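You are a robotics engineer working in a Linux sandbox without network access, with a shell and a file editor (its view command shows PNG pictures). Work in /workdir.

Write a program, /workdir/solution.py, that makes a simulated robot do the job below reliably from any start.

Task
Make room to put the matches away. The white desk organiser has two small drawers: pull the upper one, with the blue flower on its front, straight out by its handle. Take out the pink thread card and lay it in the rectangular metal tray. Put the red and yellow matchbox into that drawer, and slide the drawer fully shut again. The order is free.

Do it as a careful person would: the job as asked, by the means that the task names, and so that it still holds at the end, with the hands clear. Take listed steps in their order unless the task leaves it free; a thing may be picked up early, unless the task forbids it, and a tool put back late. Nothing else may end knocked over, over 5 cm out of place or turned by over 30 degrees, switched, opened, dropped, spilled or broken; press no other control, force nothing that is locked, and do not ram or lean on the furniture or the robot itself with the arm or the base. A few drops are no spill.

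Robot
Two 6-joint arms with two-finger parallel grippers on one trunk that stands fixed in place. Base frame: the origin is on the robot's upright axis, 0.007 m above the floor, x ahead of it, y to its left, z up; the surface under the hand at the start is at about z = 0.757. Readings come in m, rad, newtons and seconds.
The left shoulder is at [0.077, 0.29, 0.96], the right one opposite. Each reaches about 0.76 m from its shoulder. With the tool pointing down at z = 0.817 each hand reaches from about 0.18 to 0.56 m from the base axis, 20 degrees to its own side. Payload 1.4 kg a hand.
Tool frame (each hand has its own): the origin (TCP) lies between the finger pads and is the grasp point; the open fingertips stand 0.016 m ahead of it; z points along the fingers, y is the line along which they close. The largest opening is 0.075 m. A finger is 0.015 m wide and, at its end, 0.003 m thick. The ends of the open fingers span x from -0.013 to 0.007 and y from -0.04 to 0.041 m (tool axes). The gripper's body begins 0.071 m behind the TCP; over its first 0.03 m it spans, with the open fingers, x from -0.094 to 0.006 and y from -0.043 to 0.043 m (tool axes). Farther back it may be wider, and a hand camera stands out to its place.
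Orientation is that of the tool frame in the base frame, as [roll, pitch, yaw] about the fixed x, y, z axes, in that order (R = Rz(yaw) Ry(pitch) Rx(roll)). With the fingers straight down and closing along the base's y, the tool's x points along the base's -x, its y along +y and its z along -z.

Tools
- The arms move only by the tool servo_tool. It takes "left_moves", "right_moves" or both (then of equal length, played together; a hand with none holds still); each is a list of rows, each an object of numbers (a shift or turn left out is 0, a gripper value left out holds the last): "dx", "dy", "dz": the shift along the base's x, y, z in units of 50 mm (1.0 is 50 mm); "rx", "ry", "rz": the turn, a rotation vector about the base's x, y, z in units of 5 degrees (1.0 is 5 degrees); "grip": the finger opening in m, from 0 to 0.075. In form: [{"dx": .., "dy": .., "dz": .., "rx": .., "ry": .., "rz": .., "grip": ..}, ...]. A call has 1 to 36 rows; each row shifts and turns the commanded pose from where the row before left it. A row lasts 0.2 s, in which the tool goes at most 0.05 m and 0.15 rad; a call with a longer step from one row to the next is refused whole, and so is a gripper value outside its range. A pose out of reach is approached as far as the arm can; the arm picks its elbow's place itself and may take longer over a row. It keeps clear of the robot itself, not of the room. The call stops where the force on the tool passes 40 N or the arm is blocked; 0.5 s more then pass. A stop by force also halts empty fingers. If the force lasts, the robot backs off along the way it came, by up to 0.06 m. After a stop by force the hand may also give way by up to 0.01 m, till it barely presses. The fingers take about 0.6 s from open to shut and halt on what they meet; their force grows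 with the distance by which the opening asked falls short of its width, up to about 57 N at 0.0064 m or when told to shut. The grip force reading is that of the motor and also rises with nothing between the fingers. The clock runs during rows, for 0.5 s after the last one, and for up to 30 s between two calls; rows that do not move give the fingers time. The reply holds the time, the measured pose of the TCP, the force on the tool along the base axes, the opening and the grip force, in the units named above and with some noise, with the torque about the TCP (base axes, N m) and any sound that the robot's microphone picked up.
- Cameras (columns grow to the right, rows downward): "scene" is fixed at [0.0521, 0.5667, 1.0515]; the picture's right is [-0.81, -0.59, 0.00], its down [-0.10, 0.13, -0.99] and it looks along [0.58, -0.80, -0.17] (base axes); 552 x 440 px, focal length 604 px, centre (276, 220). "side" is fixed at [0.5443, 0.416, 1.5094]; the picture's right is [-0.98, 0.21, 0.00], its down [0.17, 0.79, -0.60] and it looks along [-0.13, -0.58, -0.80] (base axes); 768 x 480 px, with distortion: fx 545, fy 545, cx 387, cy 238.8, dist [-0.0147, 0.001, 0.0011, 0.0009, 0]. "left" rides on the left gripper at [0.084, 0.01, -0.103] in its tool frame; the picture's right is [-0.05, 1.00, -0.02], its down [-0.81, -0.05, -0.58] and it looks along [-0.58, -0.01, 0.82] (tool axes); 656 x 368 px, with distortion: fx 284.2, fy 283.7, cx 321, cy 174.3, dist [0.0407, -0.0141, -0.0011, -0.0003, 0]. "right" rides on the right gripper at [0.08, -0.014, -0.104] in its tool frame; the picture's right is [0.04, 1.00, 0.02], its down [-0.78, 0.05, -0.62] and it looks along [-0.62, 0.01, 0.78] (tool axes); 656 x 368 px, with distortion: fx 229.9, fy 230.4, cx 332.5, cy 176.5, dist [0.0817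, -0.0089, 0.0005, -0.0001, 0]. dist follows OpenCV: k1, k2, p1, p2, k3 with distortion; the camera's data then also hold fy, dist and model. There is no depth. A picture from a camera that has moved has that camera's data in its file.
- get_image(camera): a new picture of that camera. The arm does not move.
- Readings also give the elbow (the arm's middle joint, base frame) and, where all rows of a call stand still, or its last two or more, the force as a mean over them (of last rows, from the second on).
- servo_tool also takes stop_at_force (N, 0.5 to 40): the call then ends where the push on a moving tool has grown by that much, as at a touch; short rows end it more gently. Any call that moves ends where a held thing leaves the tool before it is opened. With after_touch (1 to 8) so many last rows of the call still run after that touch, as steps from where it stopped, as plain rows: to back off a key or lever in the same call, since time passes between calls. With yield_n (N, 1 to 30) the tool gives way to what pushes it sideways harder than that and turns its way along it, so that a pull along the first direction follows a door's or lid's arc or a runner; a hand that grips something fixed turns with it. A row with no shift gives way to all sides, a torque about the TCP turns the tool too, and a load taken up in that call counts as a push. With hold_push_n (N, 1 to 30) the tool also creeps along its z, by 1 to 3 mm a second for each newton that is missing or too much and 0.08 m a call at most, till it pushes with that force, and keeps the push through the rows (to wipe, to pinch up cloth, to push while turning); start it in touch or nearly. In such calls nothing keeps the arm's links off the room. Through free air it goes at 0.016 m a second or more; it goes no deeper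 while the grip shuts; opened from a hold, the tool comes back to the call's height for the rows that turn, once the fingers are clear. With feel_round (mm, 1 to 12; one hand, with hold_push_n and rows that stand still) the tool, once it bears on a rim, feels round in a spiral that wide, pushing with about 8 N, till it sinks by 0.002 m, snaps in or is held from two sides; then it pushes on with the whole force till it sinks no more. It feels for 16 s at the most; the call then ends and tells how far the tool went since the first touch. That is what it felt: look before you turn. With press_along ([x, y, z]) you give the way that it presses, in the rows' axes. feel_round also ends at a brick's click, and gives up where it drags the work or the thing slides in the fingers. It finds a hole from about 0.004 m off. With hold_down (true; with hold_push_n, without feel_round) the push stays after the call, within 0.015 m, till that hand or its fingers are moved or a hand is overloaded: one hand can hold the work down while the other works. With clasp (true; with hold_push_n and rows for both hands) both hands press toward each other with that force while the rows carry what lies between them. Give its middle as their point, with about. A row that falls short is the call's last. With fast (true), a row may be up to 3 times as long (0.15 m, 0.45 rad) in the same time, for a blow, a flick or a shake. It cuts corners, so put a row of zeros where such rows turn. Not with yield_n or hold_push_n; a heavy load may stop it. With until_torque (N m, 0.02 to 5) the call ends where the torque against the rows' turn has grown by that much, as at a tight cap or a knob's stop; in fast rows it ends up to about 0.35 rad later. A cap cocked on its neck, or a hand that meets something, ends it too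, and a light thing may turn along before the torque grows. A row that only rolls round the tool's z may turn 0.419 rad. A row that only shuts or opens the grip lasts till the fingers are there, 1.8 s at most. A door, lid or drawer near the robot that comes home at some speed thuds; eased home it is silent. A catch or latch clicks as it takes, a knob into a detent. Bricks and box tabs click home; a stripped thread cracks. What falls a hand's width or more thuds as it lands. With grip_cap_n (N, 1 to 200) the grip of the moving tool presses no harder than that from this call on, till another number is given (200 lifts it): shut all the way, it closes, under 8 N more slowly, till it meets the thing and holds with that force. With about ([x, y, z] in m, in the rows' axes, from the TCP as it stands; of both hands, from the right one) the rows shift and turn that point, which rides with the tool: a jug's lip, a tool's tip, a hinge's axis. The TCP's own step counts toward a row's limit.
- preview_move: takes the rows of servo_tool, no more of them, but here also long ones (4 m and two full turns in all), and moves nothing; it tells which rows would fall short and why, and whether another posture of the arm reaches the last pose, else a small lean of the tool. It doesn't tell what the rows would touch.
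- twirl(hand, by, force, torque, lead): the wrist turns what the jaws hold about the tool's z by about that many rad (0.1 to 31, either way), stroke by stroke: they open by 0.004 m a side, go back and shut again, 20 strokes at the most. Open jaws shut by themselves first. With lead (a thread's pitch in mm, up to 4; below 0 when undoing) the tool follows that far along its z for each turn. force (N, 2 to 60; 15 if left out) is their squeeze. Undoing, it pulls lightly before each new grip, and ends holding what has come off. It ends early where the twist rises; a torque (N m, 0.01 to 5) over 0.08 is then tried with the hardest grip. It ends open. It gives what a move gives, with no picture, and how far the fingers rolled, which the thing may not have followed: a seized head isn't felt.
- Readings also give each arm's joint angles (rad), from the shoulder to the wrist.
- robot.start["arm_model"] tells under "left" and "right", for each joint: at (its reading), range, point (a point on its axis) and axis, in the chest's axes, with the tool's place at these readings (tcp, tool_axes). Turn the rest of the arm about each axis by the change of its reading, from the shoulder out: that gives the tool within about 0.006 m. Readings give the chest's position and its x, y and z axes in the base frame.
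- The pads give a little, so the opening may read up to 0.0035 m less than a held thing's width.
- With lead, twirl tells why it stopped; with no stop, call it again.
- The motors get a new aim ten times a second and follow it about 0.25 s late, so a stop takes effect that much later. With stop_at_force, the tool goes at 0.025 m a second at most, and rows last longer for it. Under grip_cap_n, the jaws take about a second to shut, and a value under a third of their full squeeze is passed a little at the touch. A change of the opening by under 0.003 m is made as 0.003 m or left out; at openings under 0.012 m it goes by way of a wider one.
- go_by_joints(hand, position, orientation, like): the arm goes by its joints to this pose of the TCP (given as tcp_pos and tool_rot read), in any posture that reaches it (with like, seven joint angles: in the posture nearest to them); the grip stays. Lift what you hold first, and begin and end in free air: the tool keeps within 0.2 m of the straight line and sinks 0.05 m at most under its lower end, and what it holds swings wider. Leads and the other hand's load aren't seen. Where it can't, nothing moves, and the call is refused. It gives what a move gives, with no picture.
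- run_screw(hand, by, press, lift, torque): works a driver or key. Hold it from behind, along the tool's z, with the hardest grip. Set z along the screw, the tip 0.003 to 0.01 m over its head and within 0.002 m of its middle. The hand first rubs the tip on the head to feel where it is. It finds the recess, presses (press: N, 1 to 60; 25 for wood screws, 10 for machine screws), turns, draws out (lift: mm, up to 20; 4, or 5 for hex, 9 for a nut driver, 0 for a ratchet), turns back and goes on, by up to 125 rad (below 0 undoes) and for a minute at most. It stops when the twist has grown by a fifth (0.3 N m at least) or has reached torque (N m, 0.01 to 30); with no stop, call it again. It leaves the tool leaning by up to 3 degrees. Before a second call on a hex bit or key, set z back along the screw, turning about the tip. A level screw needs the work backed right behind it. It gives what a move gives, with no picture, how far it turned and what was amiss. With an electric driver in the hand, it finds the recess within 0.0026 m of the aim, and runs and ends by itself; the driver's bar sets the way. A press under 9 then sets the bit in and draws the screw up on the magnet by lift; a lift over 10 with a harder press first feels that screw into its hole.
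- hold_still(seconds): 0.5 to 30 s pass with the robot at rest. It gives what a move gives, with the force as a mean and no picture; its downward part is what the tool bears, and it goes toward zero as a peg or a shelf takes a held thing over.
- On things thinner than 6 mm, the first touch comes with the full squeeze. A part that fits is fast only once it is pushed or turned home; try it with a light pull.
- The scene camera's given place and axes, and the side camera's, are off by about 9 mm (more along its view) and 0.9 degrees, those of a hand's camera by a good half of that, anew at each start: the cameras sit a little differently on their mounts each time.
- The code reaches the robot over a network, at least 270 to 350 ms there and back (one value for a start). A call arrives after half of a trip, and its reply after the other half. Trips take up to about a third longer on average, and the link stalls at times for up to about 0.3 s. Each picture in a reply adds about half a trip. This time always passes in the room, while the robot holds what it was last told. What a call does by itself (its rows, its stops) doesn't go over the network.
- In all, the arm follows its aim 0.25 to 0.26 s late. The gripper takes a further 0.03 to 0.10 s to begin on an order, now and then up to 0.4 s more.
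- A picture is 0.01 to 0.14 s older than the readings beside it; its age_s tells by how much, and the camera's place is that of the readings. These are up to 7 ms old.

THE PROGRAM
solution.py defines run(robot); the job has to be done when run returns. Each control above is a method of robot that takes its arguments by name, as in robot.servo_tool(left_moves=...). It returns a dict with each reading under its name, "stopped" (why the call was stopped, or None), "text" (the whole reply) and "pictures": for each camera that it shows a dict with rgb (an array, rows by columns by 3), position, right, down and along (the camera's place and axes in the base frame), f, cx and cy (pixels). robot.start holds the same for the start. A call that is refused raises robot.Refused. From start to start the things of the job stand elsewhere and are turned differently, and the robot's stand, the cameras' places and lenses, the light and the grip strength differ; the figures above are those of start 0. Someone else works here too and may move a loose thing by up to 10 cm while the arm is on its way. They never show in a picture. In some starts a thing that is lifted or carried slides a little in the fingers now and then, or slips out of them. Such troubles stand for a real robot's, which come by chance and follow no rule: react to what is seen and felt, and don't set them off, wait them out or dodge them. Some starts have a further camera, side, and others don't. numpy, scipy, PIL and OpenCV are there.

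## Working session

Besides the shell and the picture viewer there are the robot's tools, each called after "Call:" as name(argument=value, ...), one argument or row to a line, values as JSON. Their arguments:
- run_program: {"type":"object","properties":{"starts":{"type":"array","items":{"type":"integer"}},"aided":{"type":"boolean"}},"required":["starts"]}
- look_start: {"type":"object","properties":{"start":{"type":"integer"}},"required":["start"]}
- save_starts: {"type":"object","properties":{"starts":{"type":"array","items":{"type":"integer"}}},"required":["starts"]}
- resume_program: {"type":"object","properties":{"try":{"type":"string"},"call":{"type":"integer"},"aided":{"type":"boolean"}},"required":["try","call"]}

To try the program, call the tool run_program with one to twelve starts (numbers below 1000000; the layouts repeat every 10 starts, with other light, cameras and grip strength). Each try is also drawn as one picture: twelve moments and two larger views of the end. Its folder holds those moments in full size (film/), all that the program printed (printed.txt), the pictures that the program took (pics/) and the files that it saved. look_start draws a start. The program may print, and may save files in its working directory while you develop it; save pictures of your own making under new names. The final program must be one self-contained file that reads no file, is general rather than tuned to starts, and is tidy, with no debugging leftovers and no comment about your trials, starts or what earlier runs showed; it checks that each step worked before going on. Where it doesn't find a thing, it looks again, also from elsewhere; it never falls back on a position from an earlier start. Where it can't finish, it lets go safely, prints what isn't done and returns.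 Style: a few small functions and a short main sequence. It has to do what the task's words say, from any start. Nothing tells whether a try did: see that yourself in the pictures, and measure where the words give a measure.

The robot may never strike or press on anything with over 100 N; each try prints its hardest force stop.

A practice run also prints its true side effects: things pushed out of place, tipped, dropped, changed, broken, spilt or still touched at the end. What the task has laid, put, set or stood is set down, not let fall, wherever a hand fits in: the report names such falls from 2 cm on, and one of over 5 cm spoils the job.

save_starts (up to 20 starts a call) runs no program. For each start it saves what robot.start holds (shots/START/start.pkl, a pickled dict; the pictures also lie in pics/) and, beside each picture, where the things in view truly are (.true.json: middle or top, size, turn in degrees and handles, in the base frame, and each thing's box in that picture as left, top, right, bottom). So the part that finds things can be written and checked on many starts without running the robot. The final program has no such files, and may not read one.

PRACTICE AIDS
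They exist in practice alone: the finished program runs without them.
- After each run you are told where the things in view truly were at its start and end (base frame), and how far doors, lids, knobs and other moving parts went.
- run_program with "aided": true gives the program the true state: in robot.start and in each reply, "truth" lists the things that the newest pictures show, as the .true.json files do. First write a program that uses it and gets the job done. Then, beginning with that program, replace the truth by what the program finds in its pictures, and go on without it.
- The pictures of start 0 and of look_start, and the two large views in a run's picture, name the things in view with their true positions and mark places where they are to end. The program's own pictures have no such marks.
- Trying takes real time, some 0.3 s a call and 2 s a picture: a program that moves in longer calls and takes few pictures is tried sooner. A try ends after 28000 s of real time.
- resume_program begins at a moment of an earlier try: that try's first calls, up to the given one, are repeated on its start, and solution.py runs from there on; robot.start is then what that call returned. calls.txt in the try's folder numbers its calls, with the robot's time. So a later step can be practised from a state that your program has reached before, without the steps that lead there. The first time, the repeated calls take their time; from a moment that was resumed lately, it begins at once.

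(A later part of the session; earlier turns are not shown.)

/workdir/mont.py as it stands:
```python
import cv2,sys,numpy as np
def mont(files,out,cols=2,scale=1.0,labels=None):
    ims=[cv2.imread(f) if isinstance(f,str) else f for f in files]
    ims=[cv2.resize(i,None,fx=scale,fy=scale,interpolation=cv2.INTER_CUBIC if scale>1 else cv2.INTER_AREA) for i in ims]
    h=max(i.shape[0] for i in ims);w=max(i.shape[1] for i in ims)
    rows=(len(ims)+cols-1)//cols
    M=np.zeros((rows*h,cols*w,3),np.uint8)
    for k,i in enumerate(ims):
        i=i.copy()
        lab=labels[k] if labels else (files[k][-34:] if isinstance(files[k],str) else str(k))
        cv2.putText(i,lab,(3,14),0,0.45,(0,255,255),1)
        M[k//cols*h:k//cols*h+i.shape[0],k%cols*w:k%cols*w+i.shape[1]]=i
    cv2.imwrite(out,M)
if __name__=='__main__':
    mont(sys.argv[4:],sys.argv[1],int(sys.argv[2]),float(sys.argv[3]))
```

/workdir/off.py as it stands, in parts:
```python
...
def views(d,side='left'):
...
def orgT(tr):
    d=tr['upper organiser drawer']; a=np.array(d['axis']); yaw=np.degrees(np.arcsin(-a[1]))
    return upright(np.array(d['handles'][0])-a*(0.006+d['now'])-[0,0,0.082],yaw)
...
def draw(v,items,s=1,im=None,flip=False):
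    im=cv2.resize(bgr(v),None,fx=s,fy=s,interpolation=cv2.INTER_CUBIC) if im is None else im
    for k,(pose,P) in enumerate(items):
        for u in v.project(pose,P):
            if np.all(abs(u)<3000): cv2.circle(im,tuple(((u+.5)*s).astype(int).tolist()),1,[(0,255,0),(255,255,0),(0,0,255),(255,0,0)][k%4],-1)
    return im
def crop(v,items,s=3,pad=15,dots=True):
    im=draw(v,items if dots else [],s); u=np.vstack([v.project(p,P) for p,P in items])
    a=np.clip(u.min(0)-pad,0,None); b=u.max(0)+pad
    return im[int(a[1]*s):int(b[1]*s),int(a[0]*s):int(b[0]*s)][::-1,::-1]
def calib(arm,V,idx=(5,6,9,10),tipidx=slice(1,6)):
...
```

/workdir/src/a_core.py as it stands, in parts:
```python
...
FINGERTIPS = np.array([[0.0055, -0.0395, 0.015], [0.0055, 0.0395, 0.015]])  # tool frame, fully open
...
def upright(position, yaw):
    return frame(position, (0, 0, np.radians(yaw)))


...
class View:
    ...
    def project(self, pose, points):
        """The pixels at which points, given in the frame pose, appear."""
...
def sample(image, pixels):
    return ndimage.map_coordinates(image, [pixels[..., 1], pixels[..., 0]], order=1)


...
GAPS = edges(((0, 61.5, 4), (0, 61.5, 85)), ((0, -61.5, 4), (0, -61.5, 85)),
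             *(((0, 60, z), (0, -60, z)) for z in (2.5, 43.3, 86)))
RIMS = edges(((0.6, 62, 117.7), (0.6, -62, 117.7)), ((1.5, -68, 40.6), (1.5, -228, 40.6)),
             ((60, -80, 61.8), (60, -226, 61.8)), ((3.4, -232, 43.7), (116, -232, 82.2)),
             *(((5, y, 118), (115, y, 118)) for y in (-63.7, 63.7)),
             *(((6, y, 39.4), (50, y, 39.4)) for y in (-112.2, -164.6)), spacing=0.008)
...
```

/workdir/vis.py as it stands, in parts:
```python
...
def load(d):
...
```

Call:
run_program(
  starts=[12,19],
  aided=true,
)

```text
start 12: the program ran to its end; ended at 96 s after 63 calls; force stops 0; side effects: none; picture: runs/008_start12/film.png
truly, at the start (base frame, m): upper organiser drawer middle [0.626, 0.283, 0.83], slid to 0.0 (shut 0.0, open 0.085); pink thread card middle [0.62, 0.275, 0.829], turned -72.0 degrees; candle tray top [0.342, -0.023, 0.776], turned 135.0 degrees; matchbox middle [0.424, 0.167, 0.782], turned 161.0 degrees; cooling tray middle [0.342, -0.023, 0.78], turned 135.0 degrees; foil mould middle [0.276, 0.354, 0.775], turned 52.0 degrees; foil mould middle [0.378, 0.366, 0.775], turned -70.0 degrees; foil mould middle [0.327, 0.443, 0.775], turned -162.0 degrees; foil mould middle [0.422, 0.431, 0.775], turned 146.0 degrees; tabbed wick middle [0.485, 0.417, 0.773], turned 160.0 degrees; foil mould middle [0.426, 0.482, 0.775], turned 25.0 degrees; tabbed wick middle [0.499, 0.417, 0.775], turned -3.0 degrees; foil mould middle [0.345, 0.529, 0.775], turned -63.0 degrees; tabbed wick middle [0.491, 0.426, 0.773], turned 47.0 degrees; foil mould middle [0.39, 0.519, 0.775], turned 61.0 degrees; tabbed wick middle [0.482, 0.455, 0.782], turned 2.0 degrees
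truly, at the end (base frame, m): upper organiser drawer middle [0.546, 0.276, 0.83], slid to 0.085 (shut 0.0, open 0.085); candle tray top [0.342, -0.023, 0.776], turned 135.0 degrees; matchbox middle [0.424, 0.167, 0.782], turned 161.0 degrees; upper organiser drawer top [0.551, 0.276, 0.821], turned -86.0 degrees; cooling tray middle [0.342, -0.023, 0.78], turned 135.0 degrees; sponge middle [0.357, -0.309, 0.788]; plastic wax scraper middle [0.449, -0.381, 0.779], turned 86.0 degrees; crushed foil mould middle [0.498, -0.481, 0.778], turned -59.0 degrees; wax pellet tub middle [0.572, -0.348, 0.81], turned -84.0 degrees; pink lip balm pot middle [0.632, 0.075, 0.794], turned -86.0 degrees; small ink pad middle [0.629, 0.105, 0.785], turned -86.0 degrees; pink toadstool figurine middle [0.65, -0.06, 0.795], turned -30.0 degrees; paper clip box middle [0.626, 0.144, 0.786], turned -86.0 degrees; yellow toadstool figurine middle [0.625, -0.173, 0.795], turned 94.0 degrees; red toadstool figurine middle [0.683, 0.0, 0.795], turned -84.0 degrees; kitchen scale tare button middle [0.57, -0.594, 0.791], slid to -0.0 (shut 0.0, open 0.002)
truly, parts that move: upper organiser drawer slides from 0 (shut) to 85 (open) mm: 0 at the start, 0 to 85 on the way, 85 at the end; lower organiser drawer slides from 0 (shut) to 85 (open) mm: 0 at the start, 0 to 0 on the way, 0 at the end; kitchen scale tare button slides from 0 (shut) to 2 (open) mm: -0 at the start, -0 to -0 on the way, -0 at the end

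start 19: the program ran to its end; ended at 96 s after 63 calls; force stops 0; side effects: none; picture: runs/008_start19/film.png
truly, at the start (base frame, m): upper organiser drawer middle [0.67, 0.213, 0.821], slid to 0.0 (shut 0.0, open 0.085); pink thread card middle [0.663, 0.206, 0.82], turned -77.0 degrees; candle tray top [0.484, 0.058, 0.766], turned -128.0 degrees; matchbox middle [0.32, 0.188, 0.772], turned 106.0 degrees; foil mould middle [0.343, 0.365, 0.766], turned 102.0 degrees; foil mould middle [0.407, 0.36, 0.766], turned -84.0 degrees; foil mould middle [0.465, 0.319, 0.766], turned -114.0 degrees; cooling tray middle [0.484, 0.058, 0.77], turned -128.0 degrees; foil mould middle [0.471, 0.392, 0.766], turned 138.0 degrees; foil mould middle [0.399, 0.45, 0.766], turned -26.0 degrees; tabbed wick middle [0.544, 0.359, 0.764], turned 155.0 degrees; foil mould middle [0.491, 0.429, 0.766], turned 19.0 degrees; tabbed wick middle [0.558, 0.357, 0.765], turned -8.0 degrees; foil mould middle [0.459, 0.469, 0.766], turned 56.0 degrees; tabbed wick middle [0.551, 0.367, 0.764], turned 41.0 degrees; flower snow globe middle [0.661, 0.209, 0.912], turned -89.0 degrees
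truly, at the end (base frame, m): upper organiser drawer middle [0.593, 0.214, 0.821], slid to 0.0844 (shut 0.0, open 0.085); pink thread card middle [0.585, 0.207, 0.82], turned -79.0 degrees; candle tray top [0.484, 0.058, 0.766], turned -128.0 degrees; matchbox middle [0.32, 0.188, 0.772], turned 106.0 degrees; upper organiser drawer top [0.598, 0.214, 0.812], turned -91.0 degrees; sponge middle [0.348, -0.352, 0.779]; plastic wax scraper middle [0.433, -0.433, 0.769], turned 80.0 degrees; cooling tray middle [0.484, 0.058, 0.77], turned -128.0 degrees; crushed foil mould middle [0.472, -0.537, 0.769], turned -65.0 degrees; wax pellet tub middle [0.558, -0.411, 0.8], turned -90.0 degrees; pink lip balm pot middle [0.659, 0.006, 0.785], turned -91.0 degrees; small ink pad middle [0.659, 0.036, 0.775], turned -91.0 degrees; pink toadstool figurine middle [0.633, -0.15, 0.785], turned -11.0 degrees; paper clip box middle [0.66, 0.075, 0.776], turned -91.0 degrees; foil mould middle [0.465, 0.319, 0.766], turned -114.0 degrees; kitchen scale tare button middle [0.534, -0.656, 0.782], slid to -0.0 (shut 0.0, open 0.002)
truly, parts that move: upper organiser drawer slides from 0 (shut) to 85 (open) mm: 0 at the start, 0 to 84.4 on the way, 84.4 at the end; lower organiser drawer slides from 0 (shut) to 85 (open) mm: 0 at the start, 0 to 0 on the way, 0 at the end; kitchen scale tare button slides from 0 (shut) to 2 (open) mm: -0 at the start, -0 to -0 on the way, -0 at the end
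```

```bash
cd /workdir; for s in 12 19; do sed -n '/^reach/,$p' runs/008_start$s/say.txt | grep -v 'study/move\|study drawer\|trim\|L move\|PIC' | cut -c1-190 ; done
```

```text
reach True
21 R move t37 n 15 P [  55.7 -217.5   95.1] lag [-1.9  2.3 -9.1] F [-9.2 -6.6  2.2] g 0.0 37.1 
24 R move t40 n 3 P [  56.7 -215.1   70.2] lag [ -2.6  -0.3 -12.2] F [-0.8  0.3  3.4] g 0.0 36.8 
   dev [ 2.7  0.3  4.2  0.7 -0.7 -0.1]
25 R press_down t43 n 12 P [  55.4 -217.2   63.6] lag [ -42.5  -26.1 -105.4] F [-0.1  0.7  8.2] g 0.0 37.2 
   dev [ 1.6 -1.9 -2.4  0.9 -0.6  0.1]
38 L  t59 n 1 P [-12.3 -21.9  82.1] lag [ 1.3  0.8 -9.7] F [-1.6 -0.5  3.8] g 0.0042 34.1 
39 L  t61 n 4 P [-25.4 -23.9  82. ] lag [-5.7  2.1 -9.4] F [ 5.3 -1.7 -0.2] g 0.0042 34.4 
   right [  55.5242 -217.4754   63.627 ] [-0.2 -0.4  8. ] [0.648, 0.2, 0.831] -86.0
41 L  t64 n 7 P [-58.7 -23.5  81.4] lag [-7.4  1.8 -8.4] F [ 4.3 -0.1 -0.5] g 0.0042 34.3 
   right [  55.5242 -217.4754   63.627 ] [-0.5 -0.9  8.3] [0.648, 0.2, 0.831] -86.0
43 L  t67 n 8 P [-99.3 -23.1  80.9] lag [-6.9  2.  -7.5] F [ 4.2  0.7 -0.4] g 0.0042 33.5 
   right [  55.5315 -217.4733   63.627 ] [ 0.1 -0.5  8.5] [0.648, 0.2, 0.831] -85.0
45 L  t68 n 1 P [-104.3  -19.7   73.7] lag [-2.1 -0.7 -0.5] F [ 1.7  0.2 -0.4] g 0.03 0.2 
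48 R move t73 n 12 P [  52.7 -218.1   81.9] lag [ 0.9  3.1 14.2] F [ 2.5  1.4 -2.1] g 0.0 37.6 
49 R move t79 n 22 P [-348.5 -649.   204.5] lag [0.8 1.8 1.9] F [-3.8  2.5 -4.1] g 0.0 37.1 
reach True
21 R move t36 n 15 P [  55.6 -217.7   94. ] lag [-1.6  2.5 -8. ] F [-10.9  -6.5   2.6] g 0.0 39.7 
24 R move t40 n 3 P [  55.5 -217.    65.5] lag [-1.6  1.9 -7.4] F [-2.9 -1.   2.1] g 0.0 39.6 
   dev [ 1.6 -1.8 -0.6  0.2 -0.2 -0. ]
25 R press_down t43 n 12 P [  54.1 -217.7   61. ] lag [ -46.5  -23.6 -104.8] F [-2.5 -0.7  9.9] g 0.0 39.0 
   dev [ 0.3 -2.6 -5.   0.3  0.2  0.1]
38 L  t59 n 1 P [-11.  -21.9  83.7] lag [ -1.1   0.9 -12.8] F [ 0.3 -0.8  2.7] g 0.0042 50.9 
39 L  t60 n 4 P [-24.1 -23.7  84. ] lag [ -8.1   2.6 -13.1] F [ 6.9 -2.  -0.5] g 0.0038 51.1 
   right [  54.6244 -218.4561   60.6961] [-3.1 -2.1  9.7] [0.687, 0.129, 0.821] -91.0
41 L  t63 n 7 P [-57.7 -22.9  83.8] lag [ -9.5   1.8 -13. ] F [ 6.  -1.5  0.2] g 0.0038 50.5 
   right [  54.5305 -218.3546   60.6955] [-3.5 -1.8  8.8] [0.687, 0.129, 0.821] -91.0
43 L  t66 n 8 P [-97.1 -22.2  83.3] lag [-10.1   1.2 -12.5] F [ 6.5 -1.  -0.3] g 0.0038 51.1 
   right [  54.5305 -218.3546   60.6955] [-3.2 -3.4 10.4] [0.687, 0.129, 0.821] -91.0
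45 L  t68 n 1 P [-96.7 -21.3  84. ] lag [-10.5   0.3 -13.2] F [ 1.7 -0.5 -0.2] g 0.0298 0.1 
48 R move t74 n 12 P [  53.3 -218.3   82. ] lag [ 0.5  3.2 14. ] F [ 1.3  0.9 -2.7] g 0.0 39.4 
49 R move t79 n 22 P [-343.  -603.1  218.1] lag [-2.   1.3  2.1] F [-2.   1.5 -3.8] g 0.0 39.5 
```

```bash
cd /workdir; sed -n '1,/^38 L/p' runs/008_start19/say.txt | grep -v 'study/move\|study drawer\|PIC\|^fit' | cut -c1-170; cat > t7.py <<'E'
from off import *
L=pickle.load(open('runs/008_start19/log.pkl','rb'))
for i,(t,r) in enumerate(L):
    for x in r.get('truth',[]):
        if x['name']=='desk organiser' and 'centre' in x: print(i,x['centre'],x['yaw'],end='; ')
arm,V=views('runs/008_start19'); O=V[-1].org
ims=[draw(v,[(O,np.vstack([GAPS[:,0],RIMS[:,0]])),(v.tool,FINGERTIPS)],1.5)[::-1,::-1].copy() for v in [V[6],V[7]]+V[-6:]]
mont(ims,'v/a.png',2,1)
E
python3 t7.py
```

```text
3 R move t5 n 15 P [ 218.6 -450.4  999.9] lag [1.4 0.4 0.1] F [-3.2  3.8 -3.4] g 0.0749 0.1 
4 L survey/move t7 n 6 P [400.3 170.1 938.8] lag [-0.3 -0.1  1.2] F [ 5.5 -1.6  2. ] g 0.0749 0.0 
CAL O [0.6209 0.2079 0.7641] -0.2 dq [ 0.   0.   0.   0.5 -0.8  0.5] mount [-5.5  1.5  5.5 -0.  -0.1 -0.4] [0.29]
CAL O [0.6203 0.209  0.7641] 0.2 dq [ 0.  -0.  -0.   0.7 -0.7  0.9] mount [-5.1  1.7  5.7 -0.  -0.1 -0.4] [0.31, 0.33]
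CAL O [0.6181 0.2084 0.7662] 0.5 dq [-0.  -0.2  0.   0.6 -0.5  1.5] mount [-4.5  3.3  4.   0.5 -0.6 -0.3] [0.37, 0.38, 0.44]
CAL O [0.6161 0.2068 0.765 ] 0.4 dq [-0.  -0.3  0.1  0.9 -1.   1.2] mount [-5.9  2.2  3.7  0.3 -0.2 -0.2] [0.37, 0.37, 0.4, 0.37]
handle 20 80
14 L move t23 n 8 P [-121.3  119.8  153.8] lag [1.3 0.2 6.2] F [ 3.2 -0.8 -3.7] g 0.0749 0.1 
CAL O [0.6261 0.2113 0.7642] 2.1 dq [-0.  -0.  -0.  -0.2 -0.3  0.2] mount [ 0.4 -1.1 -8.2  0.   0.   0.1] [0.41]
CAL O [0.6175 0.2171 0.7625] 3.3 dq [-0.   0.2 -0.  -0.1 -1.6 -1. ] mount [ 1.2 -2.  -9.  -0.3 -0.3 -0. ] [0.44, 0.5]
CAL O [0.6155 0.2176 0.7598] 2.8 dq [ 0.   0.5 -0.1  0.6 -1.2 -0.1] mount [-2.  -5.4 -7.9 -1.5  1.1 -0.1] [0.61, 0.63, 0.49]
reach True
21 R move t36 n 15 P [  55.6 -217.7   94. ] lag [-1.6  2.5 -8. ] F [-10.9  -6.5   2.6] g 0.0 39.7 
22 R trim t38 n 1 P [  53.1 -216.9   79.2] lag [-0.6  3.8 -3.5] F [-10.5  -6.    1.9] g 0.0 39.3 
24 R move t40 n 3 P [  55.5 -217.    65.5] lag [-1.6  1.9 -7.4] F [-2.9 -1.   2.1] g 0.0 39.6 
   dev [ 1.6 -1.8 -0.6  0.2 -0.2 -0. ]
25 R press_down t43 n 12 P [  54.1 -217.7   61. ] lag [ -46.5  -23.6 -104.8] F [-2.5 -0.7  9.9] g 0.0 39.0 
   dev [ 0.3 -2.6 -5.   0.3  0.2  0.1]
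27 L move t46 n 9 P [-52.6 -19.9  90.1] lag [ 0.6 -0.3 -5.5] F [-2.   0.7  1.7] g 0.0301 0.0 
28 L move t47 n 1 P [-32.5 -19.1  89.8] lag [ 0.6 -1.2 -5.1] F [-4.2  2.   3.7] g 0.0301 0.1 
29 L trim t48 n 1 P [-32.3 -20.   85.2] lag [ 0.7 -1.2 -4.8] F [-3.6  0.7  2.3] g 0.0301 0.0 
30 L move t50 n 4 P [-17.5 -20.   88. ] lag [ 3.5 -0.2 -3.4] F [-8.6  1.9  4.2] g 0.0298 0.1 
31 L trim t51 n 1 P [-14.2 -19.9  88. ] lag [ 3.  -0.5 -6.1] F [-6.   1.7  3.1] g 0.0301 0.1 
32 L trim t52 n 1 P [-14.  -19.9  87.9] lag [ 3.  -0.8 -8.7] F [-5.2  0.4  2.7] g 0.0301 0.4 
33 L trim t53 n 1 P [-13.9 -19.9  87.8] lag [  2.9  -1.  -11.3] F [-4.2 -0.2  3.8] g 0.0301 0.1 
34 L trim t54 n 1 P [-13.3 -20.3  86.7] lag [  2.3  -0.9 -12.7] F [-3.4 -0.5 -0.4] g 0.0301 0.7 
35 L trim t55 n 1 P [-13.4 -20.4  86.2] lag [  1.8  -0.7 -13.9] F [-4.2  0.9  4.2] g 0.0301 1.0 
36 L trim t56 n 1 P [-12.7 -20.4  85.3] lag [  0.6  -0.6 -14.3] F [-1.5 -1.3  2.8] g 0.0301 0.6 
38 L  t59 n 1 P [-11.  -21.9  83.7] lag [ -1.1   0.9 -12.8] F [ 0.3 -0.8  2.7] g 0.0042 50.9 
6 [0.682, 0.129, 0.821] -89.0; 7 [0.682, 0.129, 0.821] -89.0; 8 [0.682, 0.129, 0.821] -89.0; 9 [0.682, 0.129, 0.821] -89.0; 10 [0.682, 0.129, 0.821] -89.0; 11 [0.682, 0.129, 0.821] -89.0; 12 [0.682, 0.129, 0.821] -89.0; 13 [0.682, 0.129, 0.821] -89.0; 24 [0.682, 0.129, 0.821] -89.0; 25 [0.682, 0.129, 0.821] -89.0; 26 [0.682, 0.129, 0.821] -89.0; 28 [0.682, 0.129, 0.821] -89.0; 29 [0.682, 0.129, 0.821] -89.0; 30 [0.683, 0.129, 0.821] -89.0; 31 [0.685, 0.129, 0.821] -90.0; 32 [0.685, 0.129, 0.821] -90.0; 33 [0.685, 0.129, 0.821] -90.0; 34 [0.686, 0.129, 0.821] -90.0; 35 [0.686, 0.129, 0.821] -90.0; 36 [0.686, 0.129, 0.821] -91.0; 37 [0.686, 0.129, 0.821] -91.0; 38 [0.687, 0.129, 0.821] -91.0; 39 [0.687, 0.129, 0.821] -91.0; 40 [0.687, 0.129, 0.821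] -91.0; 49 [0.687, 0.129, 0.821] -91.0; 56 [0.687, 0.129, 0.821] -91.0; 57 [0.687, 0.129, 0.821] -91.0; 
```

View /workdir/v/a.png

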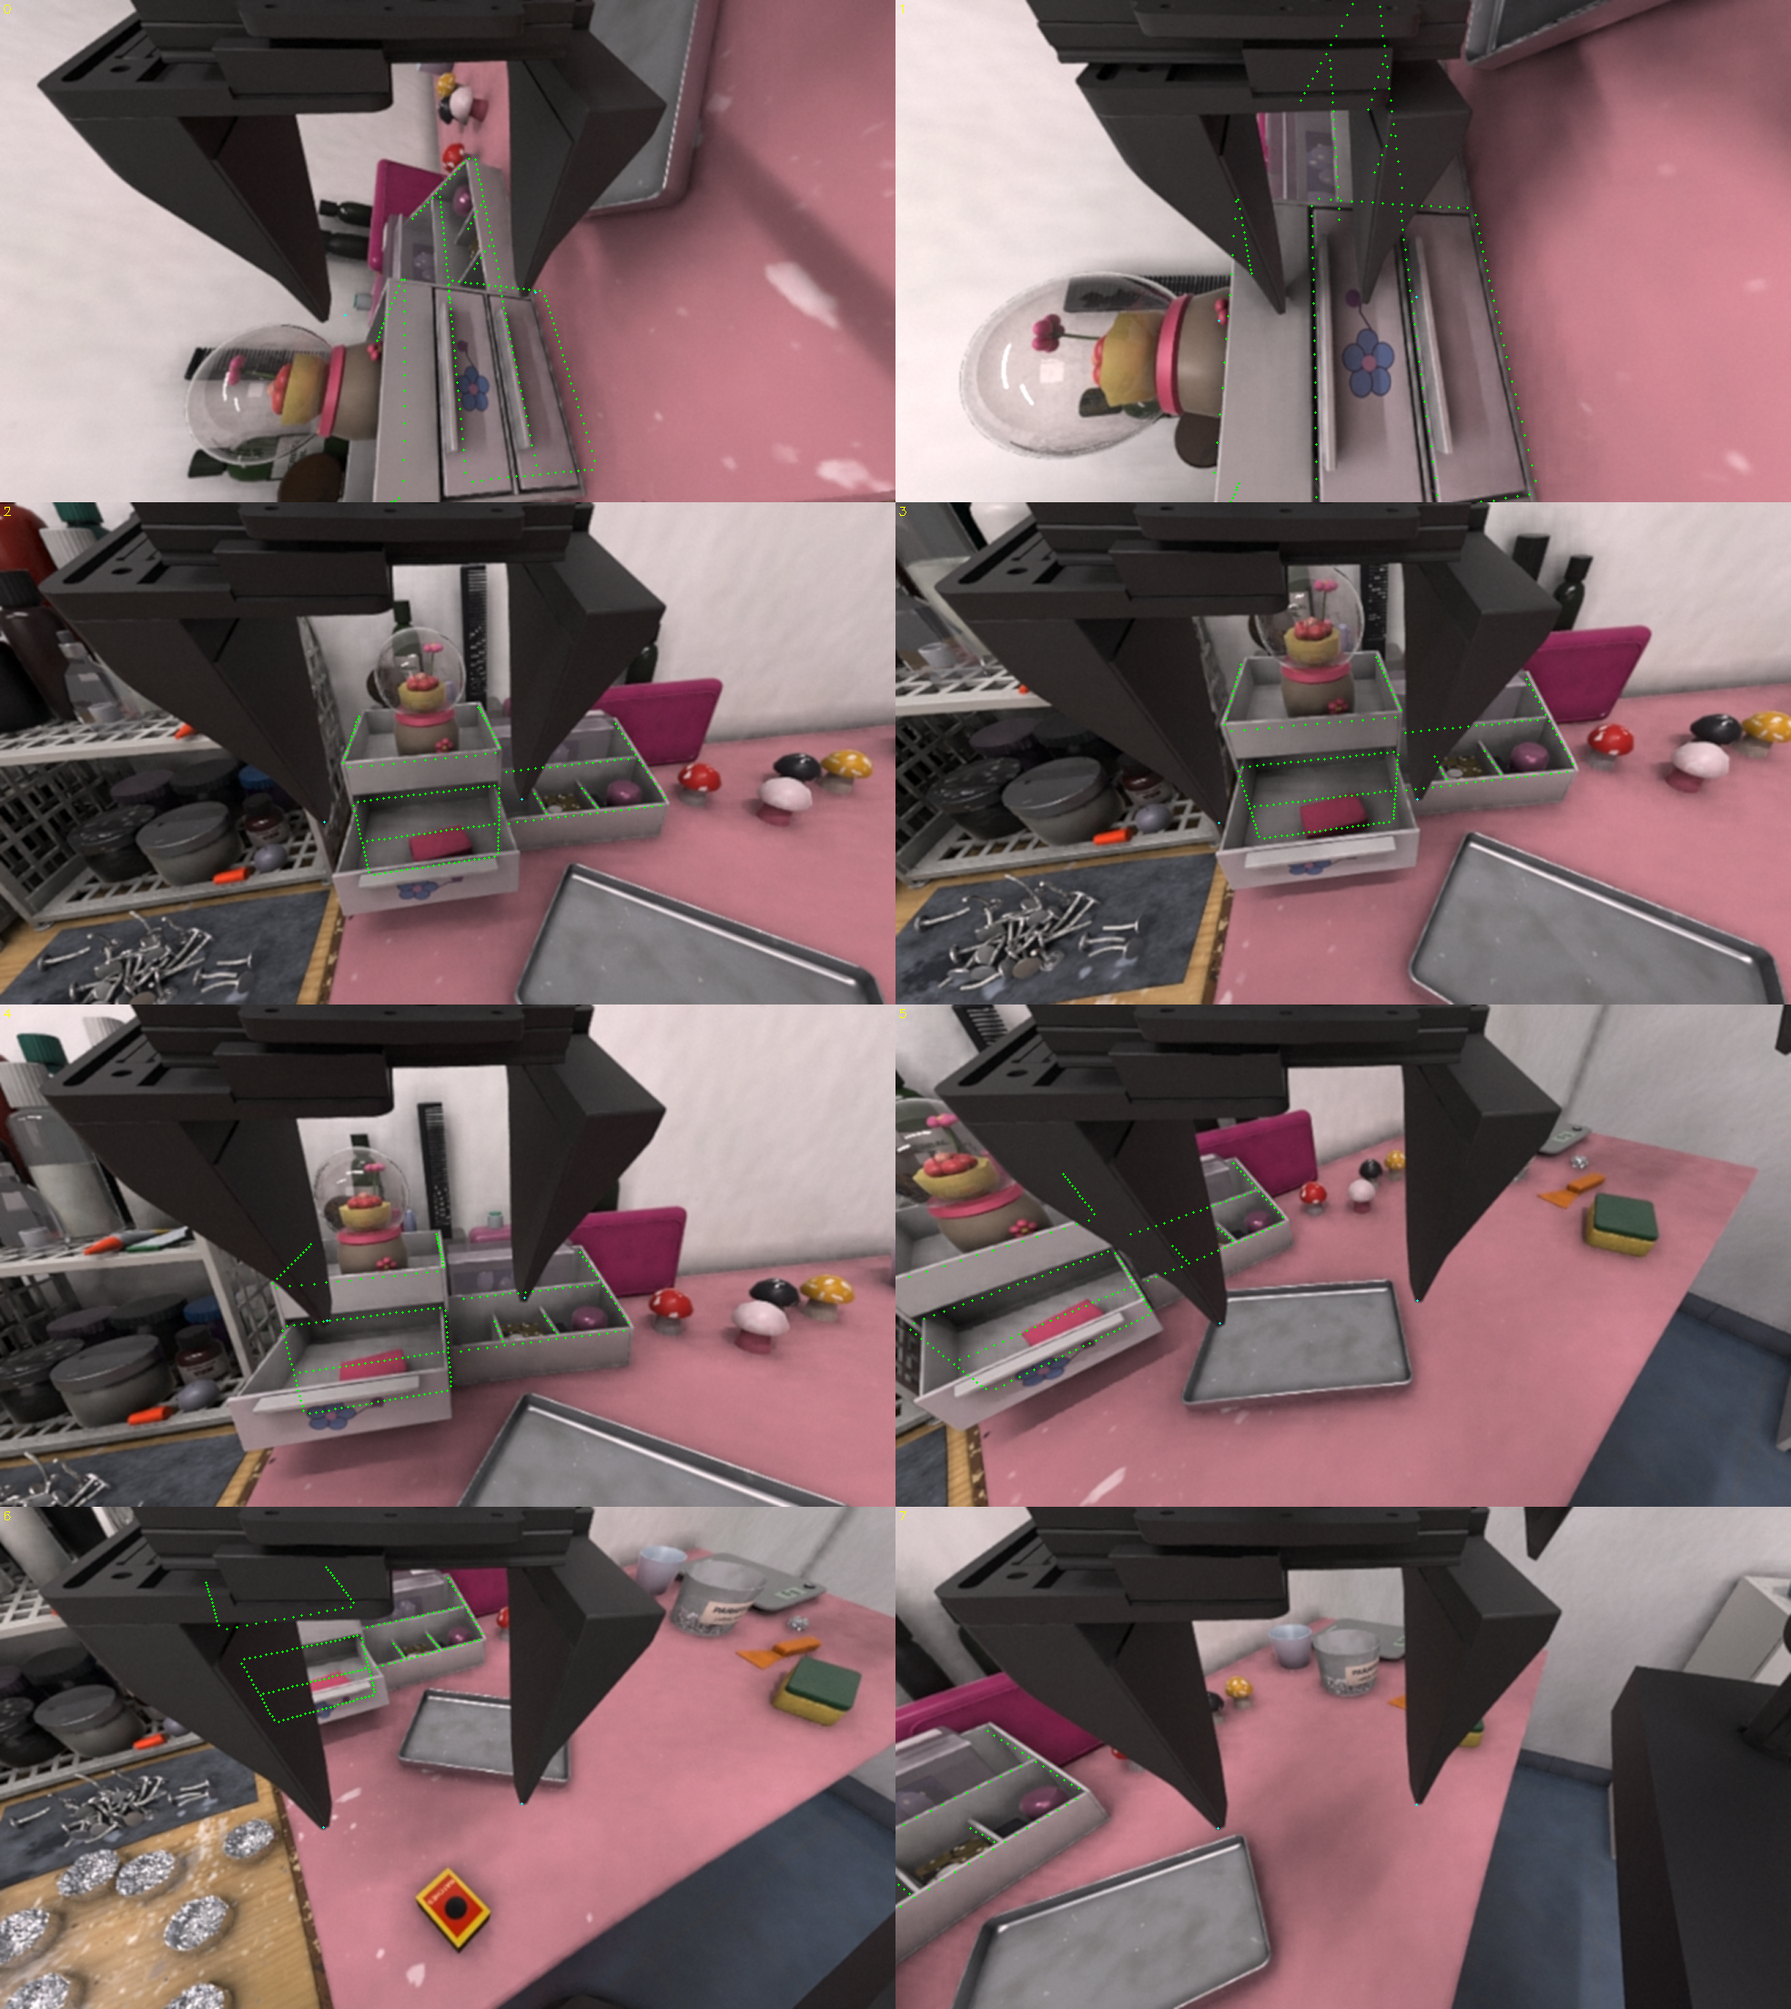

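```bash
cd /workdir; cat > t8.py <<'E'
from off import *
# colours of things, relative
def col(v,pose,P):
    u=v.project(pose,np.array(P,float)); 
    if (u<2).any() or (u[:,0]>653).any() or (u[:,1]>365).any(): return None
    return np.median(np.stack([sample(v.rgb[...,k],u) for k in range(3)],-1),0).round().astype(int).tolist()
for d in sorted(glob.glob('runs/004*')):
    arm,V=views(d); O=calib(arm,V,(5,8,9,10)); v=V[13]; S=O@inv(orgT(v.tr)); m=v.tr['matchbox']; M=S@upright(m['centre'],m['yaw']); t=v.tr['cooling tray']; T=S@upright(t['centre'],t['yaw'])
    print(d[9:],'yel',col(v,M,[(sx*.0155,y,.01) for sx in(-1,1) for y in (-.02,0,.02)]),'red',col(v,M,[(sx*.009,y,.01) for sx in(-1,1) for y in (-.017,-.008,.008,.017)]),'sides',[col(v,M,[p]) for p in ((.0175,0,-.003),(-.0175,0,-.003),(0,.025,-.003),(0,-.025,-.003))],'table',col(v,M,[(.05,0,-.01),(-.05,0,-.01),(0,.05,-.01)]),'tray',col(V[15],T,[(0,0,0),(.03,0,0),(0,.03,0)]))
for d in ['runs/006_start11','runs/008_start12','runs/008_start19']:
    arm,V=views(d); v=V[-3 if '006' in d else -5]; S=v.org@inv(orgT(V[0].tr)); m=v.tr['pink thread card']; M=S@upright(m['centre'],m['yaw'])
    print(d[9:],'card',col(v,M,[(0,0,.006)]),'floor',col(v,M,[(0,.03,-.006)]),'table',col(v,v.org,[(-.13,0,0),(-.13,-.03,0),(-.13,.04,0)]),m['foot_top_z'][0]-orgT(v.tr)[2,3])
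E
python3 t8.py
cat > t9.py <<'E'
from off import *
ims=[]
for d in ['runs/006_start11','runs/008_start12','runs/008_start19']:
    arm,V=views(d); v=V[-3 if '006' in d else -5]
    ims.append(crop(v,[(v.org,np.array([(-.1,.07,.045),(-.1,-.07,.045),(0,.06,.1),(0,-.07,.1)]))],4,dots=False))
for d in sorted(glob.glob('runs/004*'))[:6]:
    arm,V=views(d); O=calib(arm,V,(5,8,9,10)); v=V[13]; S=O@inv(orgT(v.tr)); m=v.tr['matchbox']; M=S@upright(m['centre'],m['yaw'])
    ims.append(crop(v,[(M,np.array(list(product((-.0175,.0175),(-.025,.025),(-.01,.01)))))],4))
mont(ims,'v/a.png',3,.8)
E
python3 t9.py
```

```text
start11 yel [132, 90, 45] red [139, 38, 21] sides [[157, 91, 14], [93, 75, 64], [134, 58, 32], [46, 36, 29]] table [160, 123, 129] tray [111, 125, 123]
start12 yel [194, 146, 33] red [178, 42, 25] sides [[51, 30, 24], [180, 45, 30], [174, 55, 9], [142, 121, 123]] table [169, 106, 119] tray [110, 112, 115]
start13 yel [170, 126, 53] red [171, 75, 34] sides [[151, 48, 28], [38, 26, 19], [117, 81, 79], [153, 26, 16]] table [165, 111, 110] tray [123, 125, 115]
start15 yel [202, 116, 114] red [225, 117, 70] sides [[165, 124, 54], [251, 193, 101], [208, 31, 49], [174, 108, 134]] table None tray [159, 157, 163]
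start19 yel [166, 102, 74] red [179, 65, 36] sides [[134, 90, 81], [196, 114, 19], [173, 140, 40], [204, 164, 60]] table None tray [128, 124, 127]
start20 yel [124, 49, 42] red [182, 101, 42] sides [[166, 50, 43], [95, 67, 79], [176, 53, 40], [128, 90, 107]] table None tray [101, 109, 116]
start11 card [108, 53, 61] floor [88, 91, 89] table [135, 97, 92] 0.052000000000000046
start12 card [120, 45, 68] floor [87, 83, 86] table [171, 109, 122] 0.050999999999999934
start19 card [125, 49, 68] floor [92, 87, 88] table None 0.051999999999999935
```

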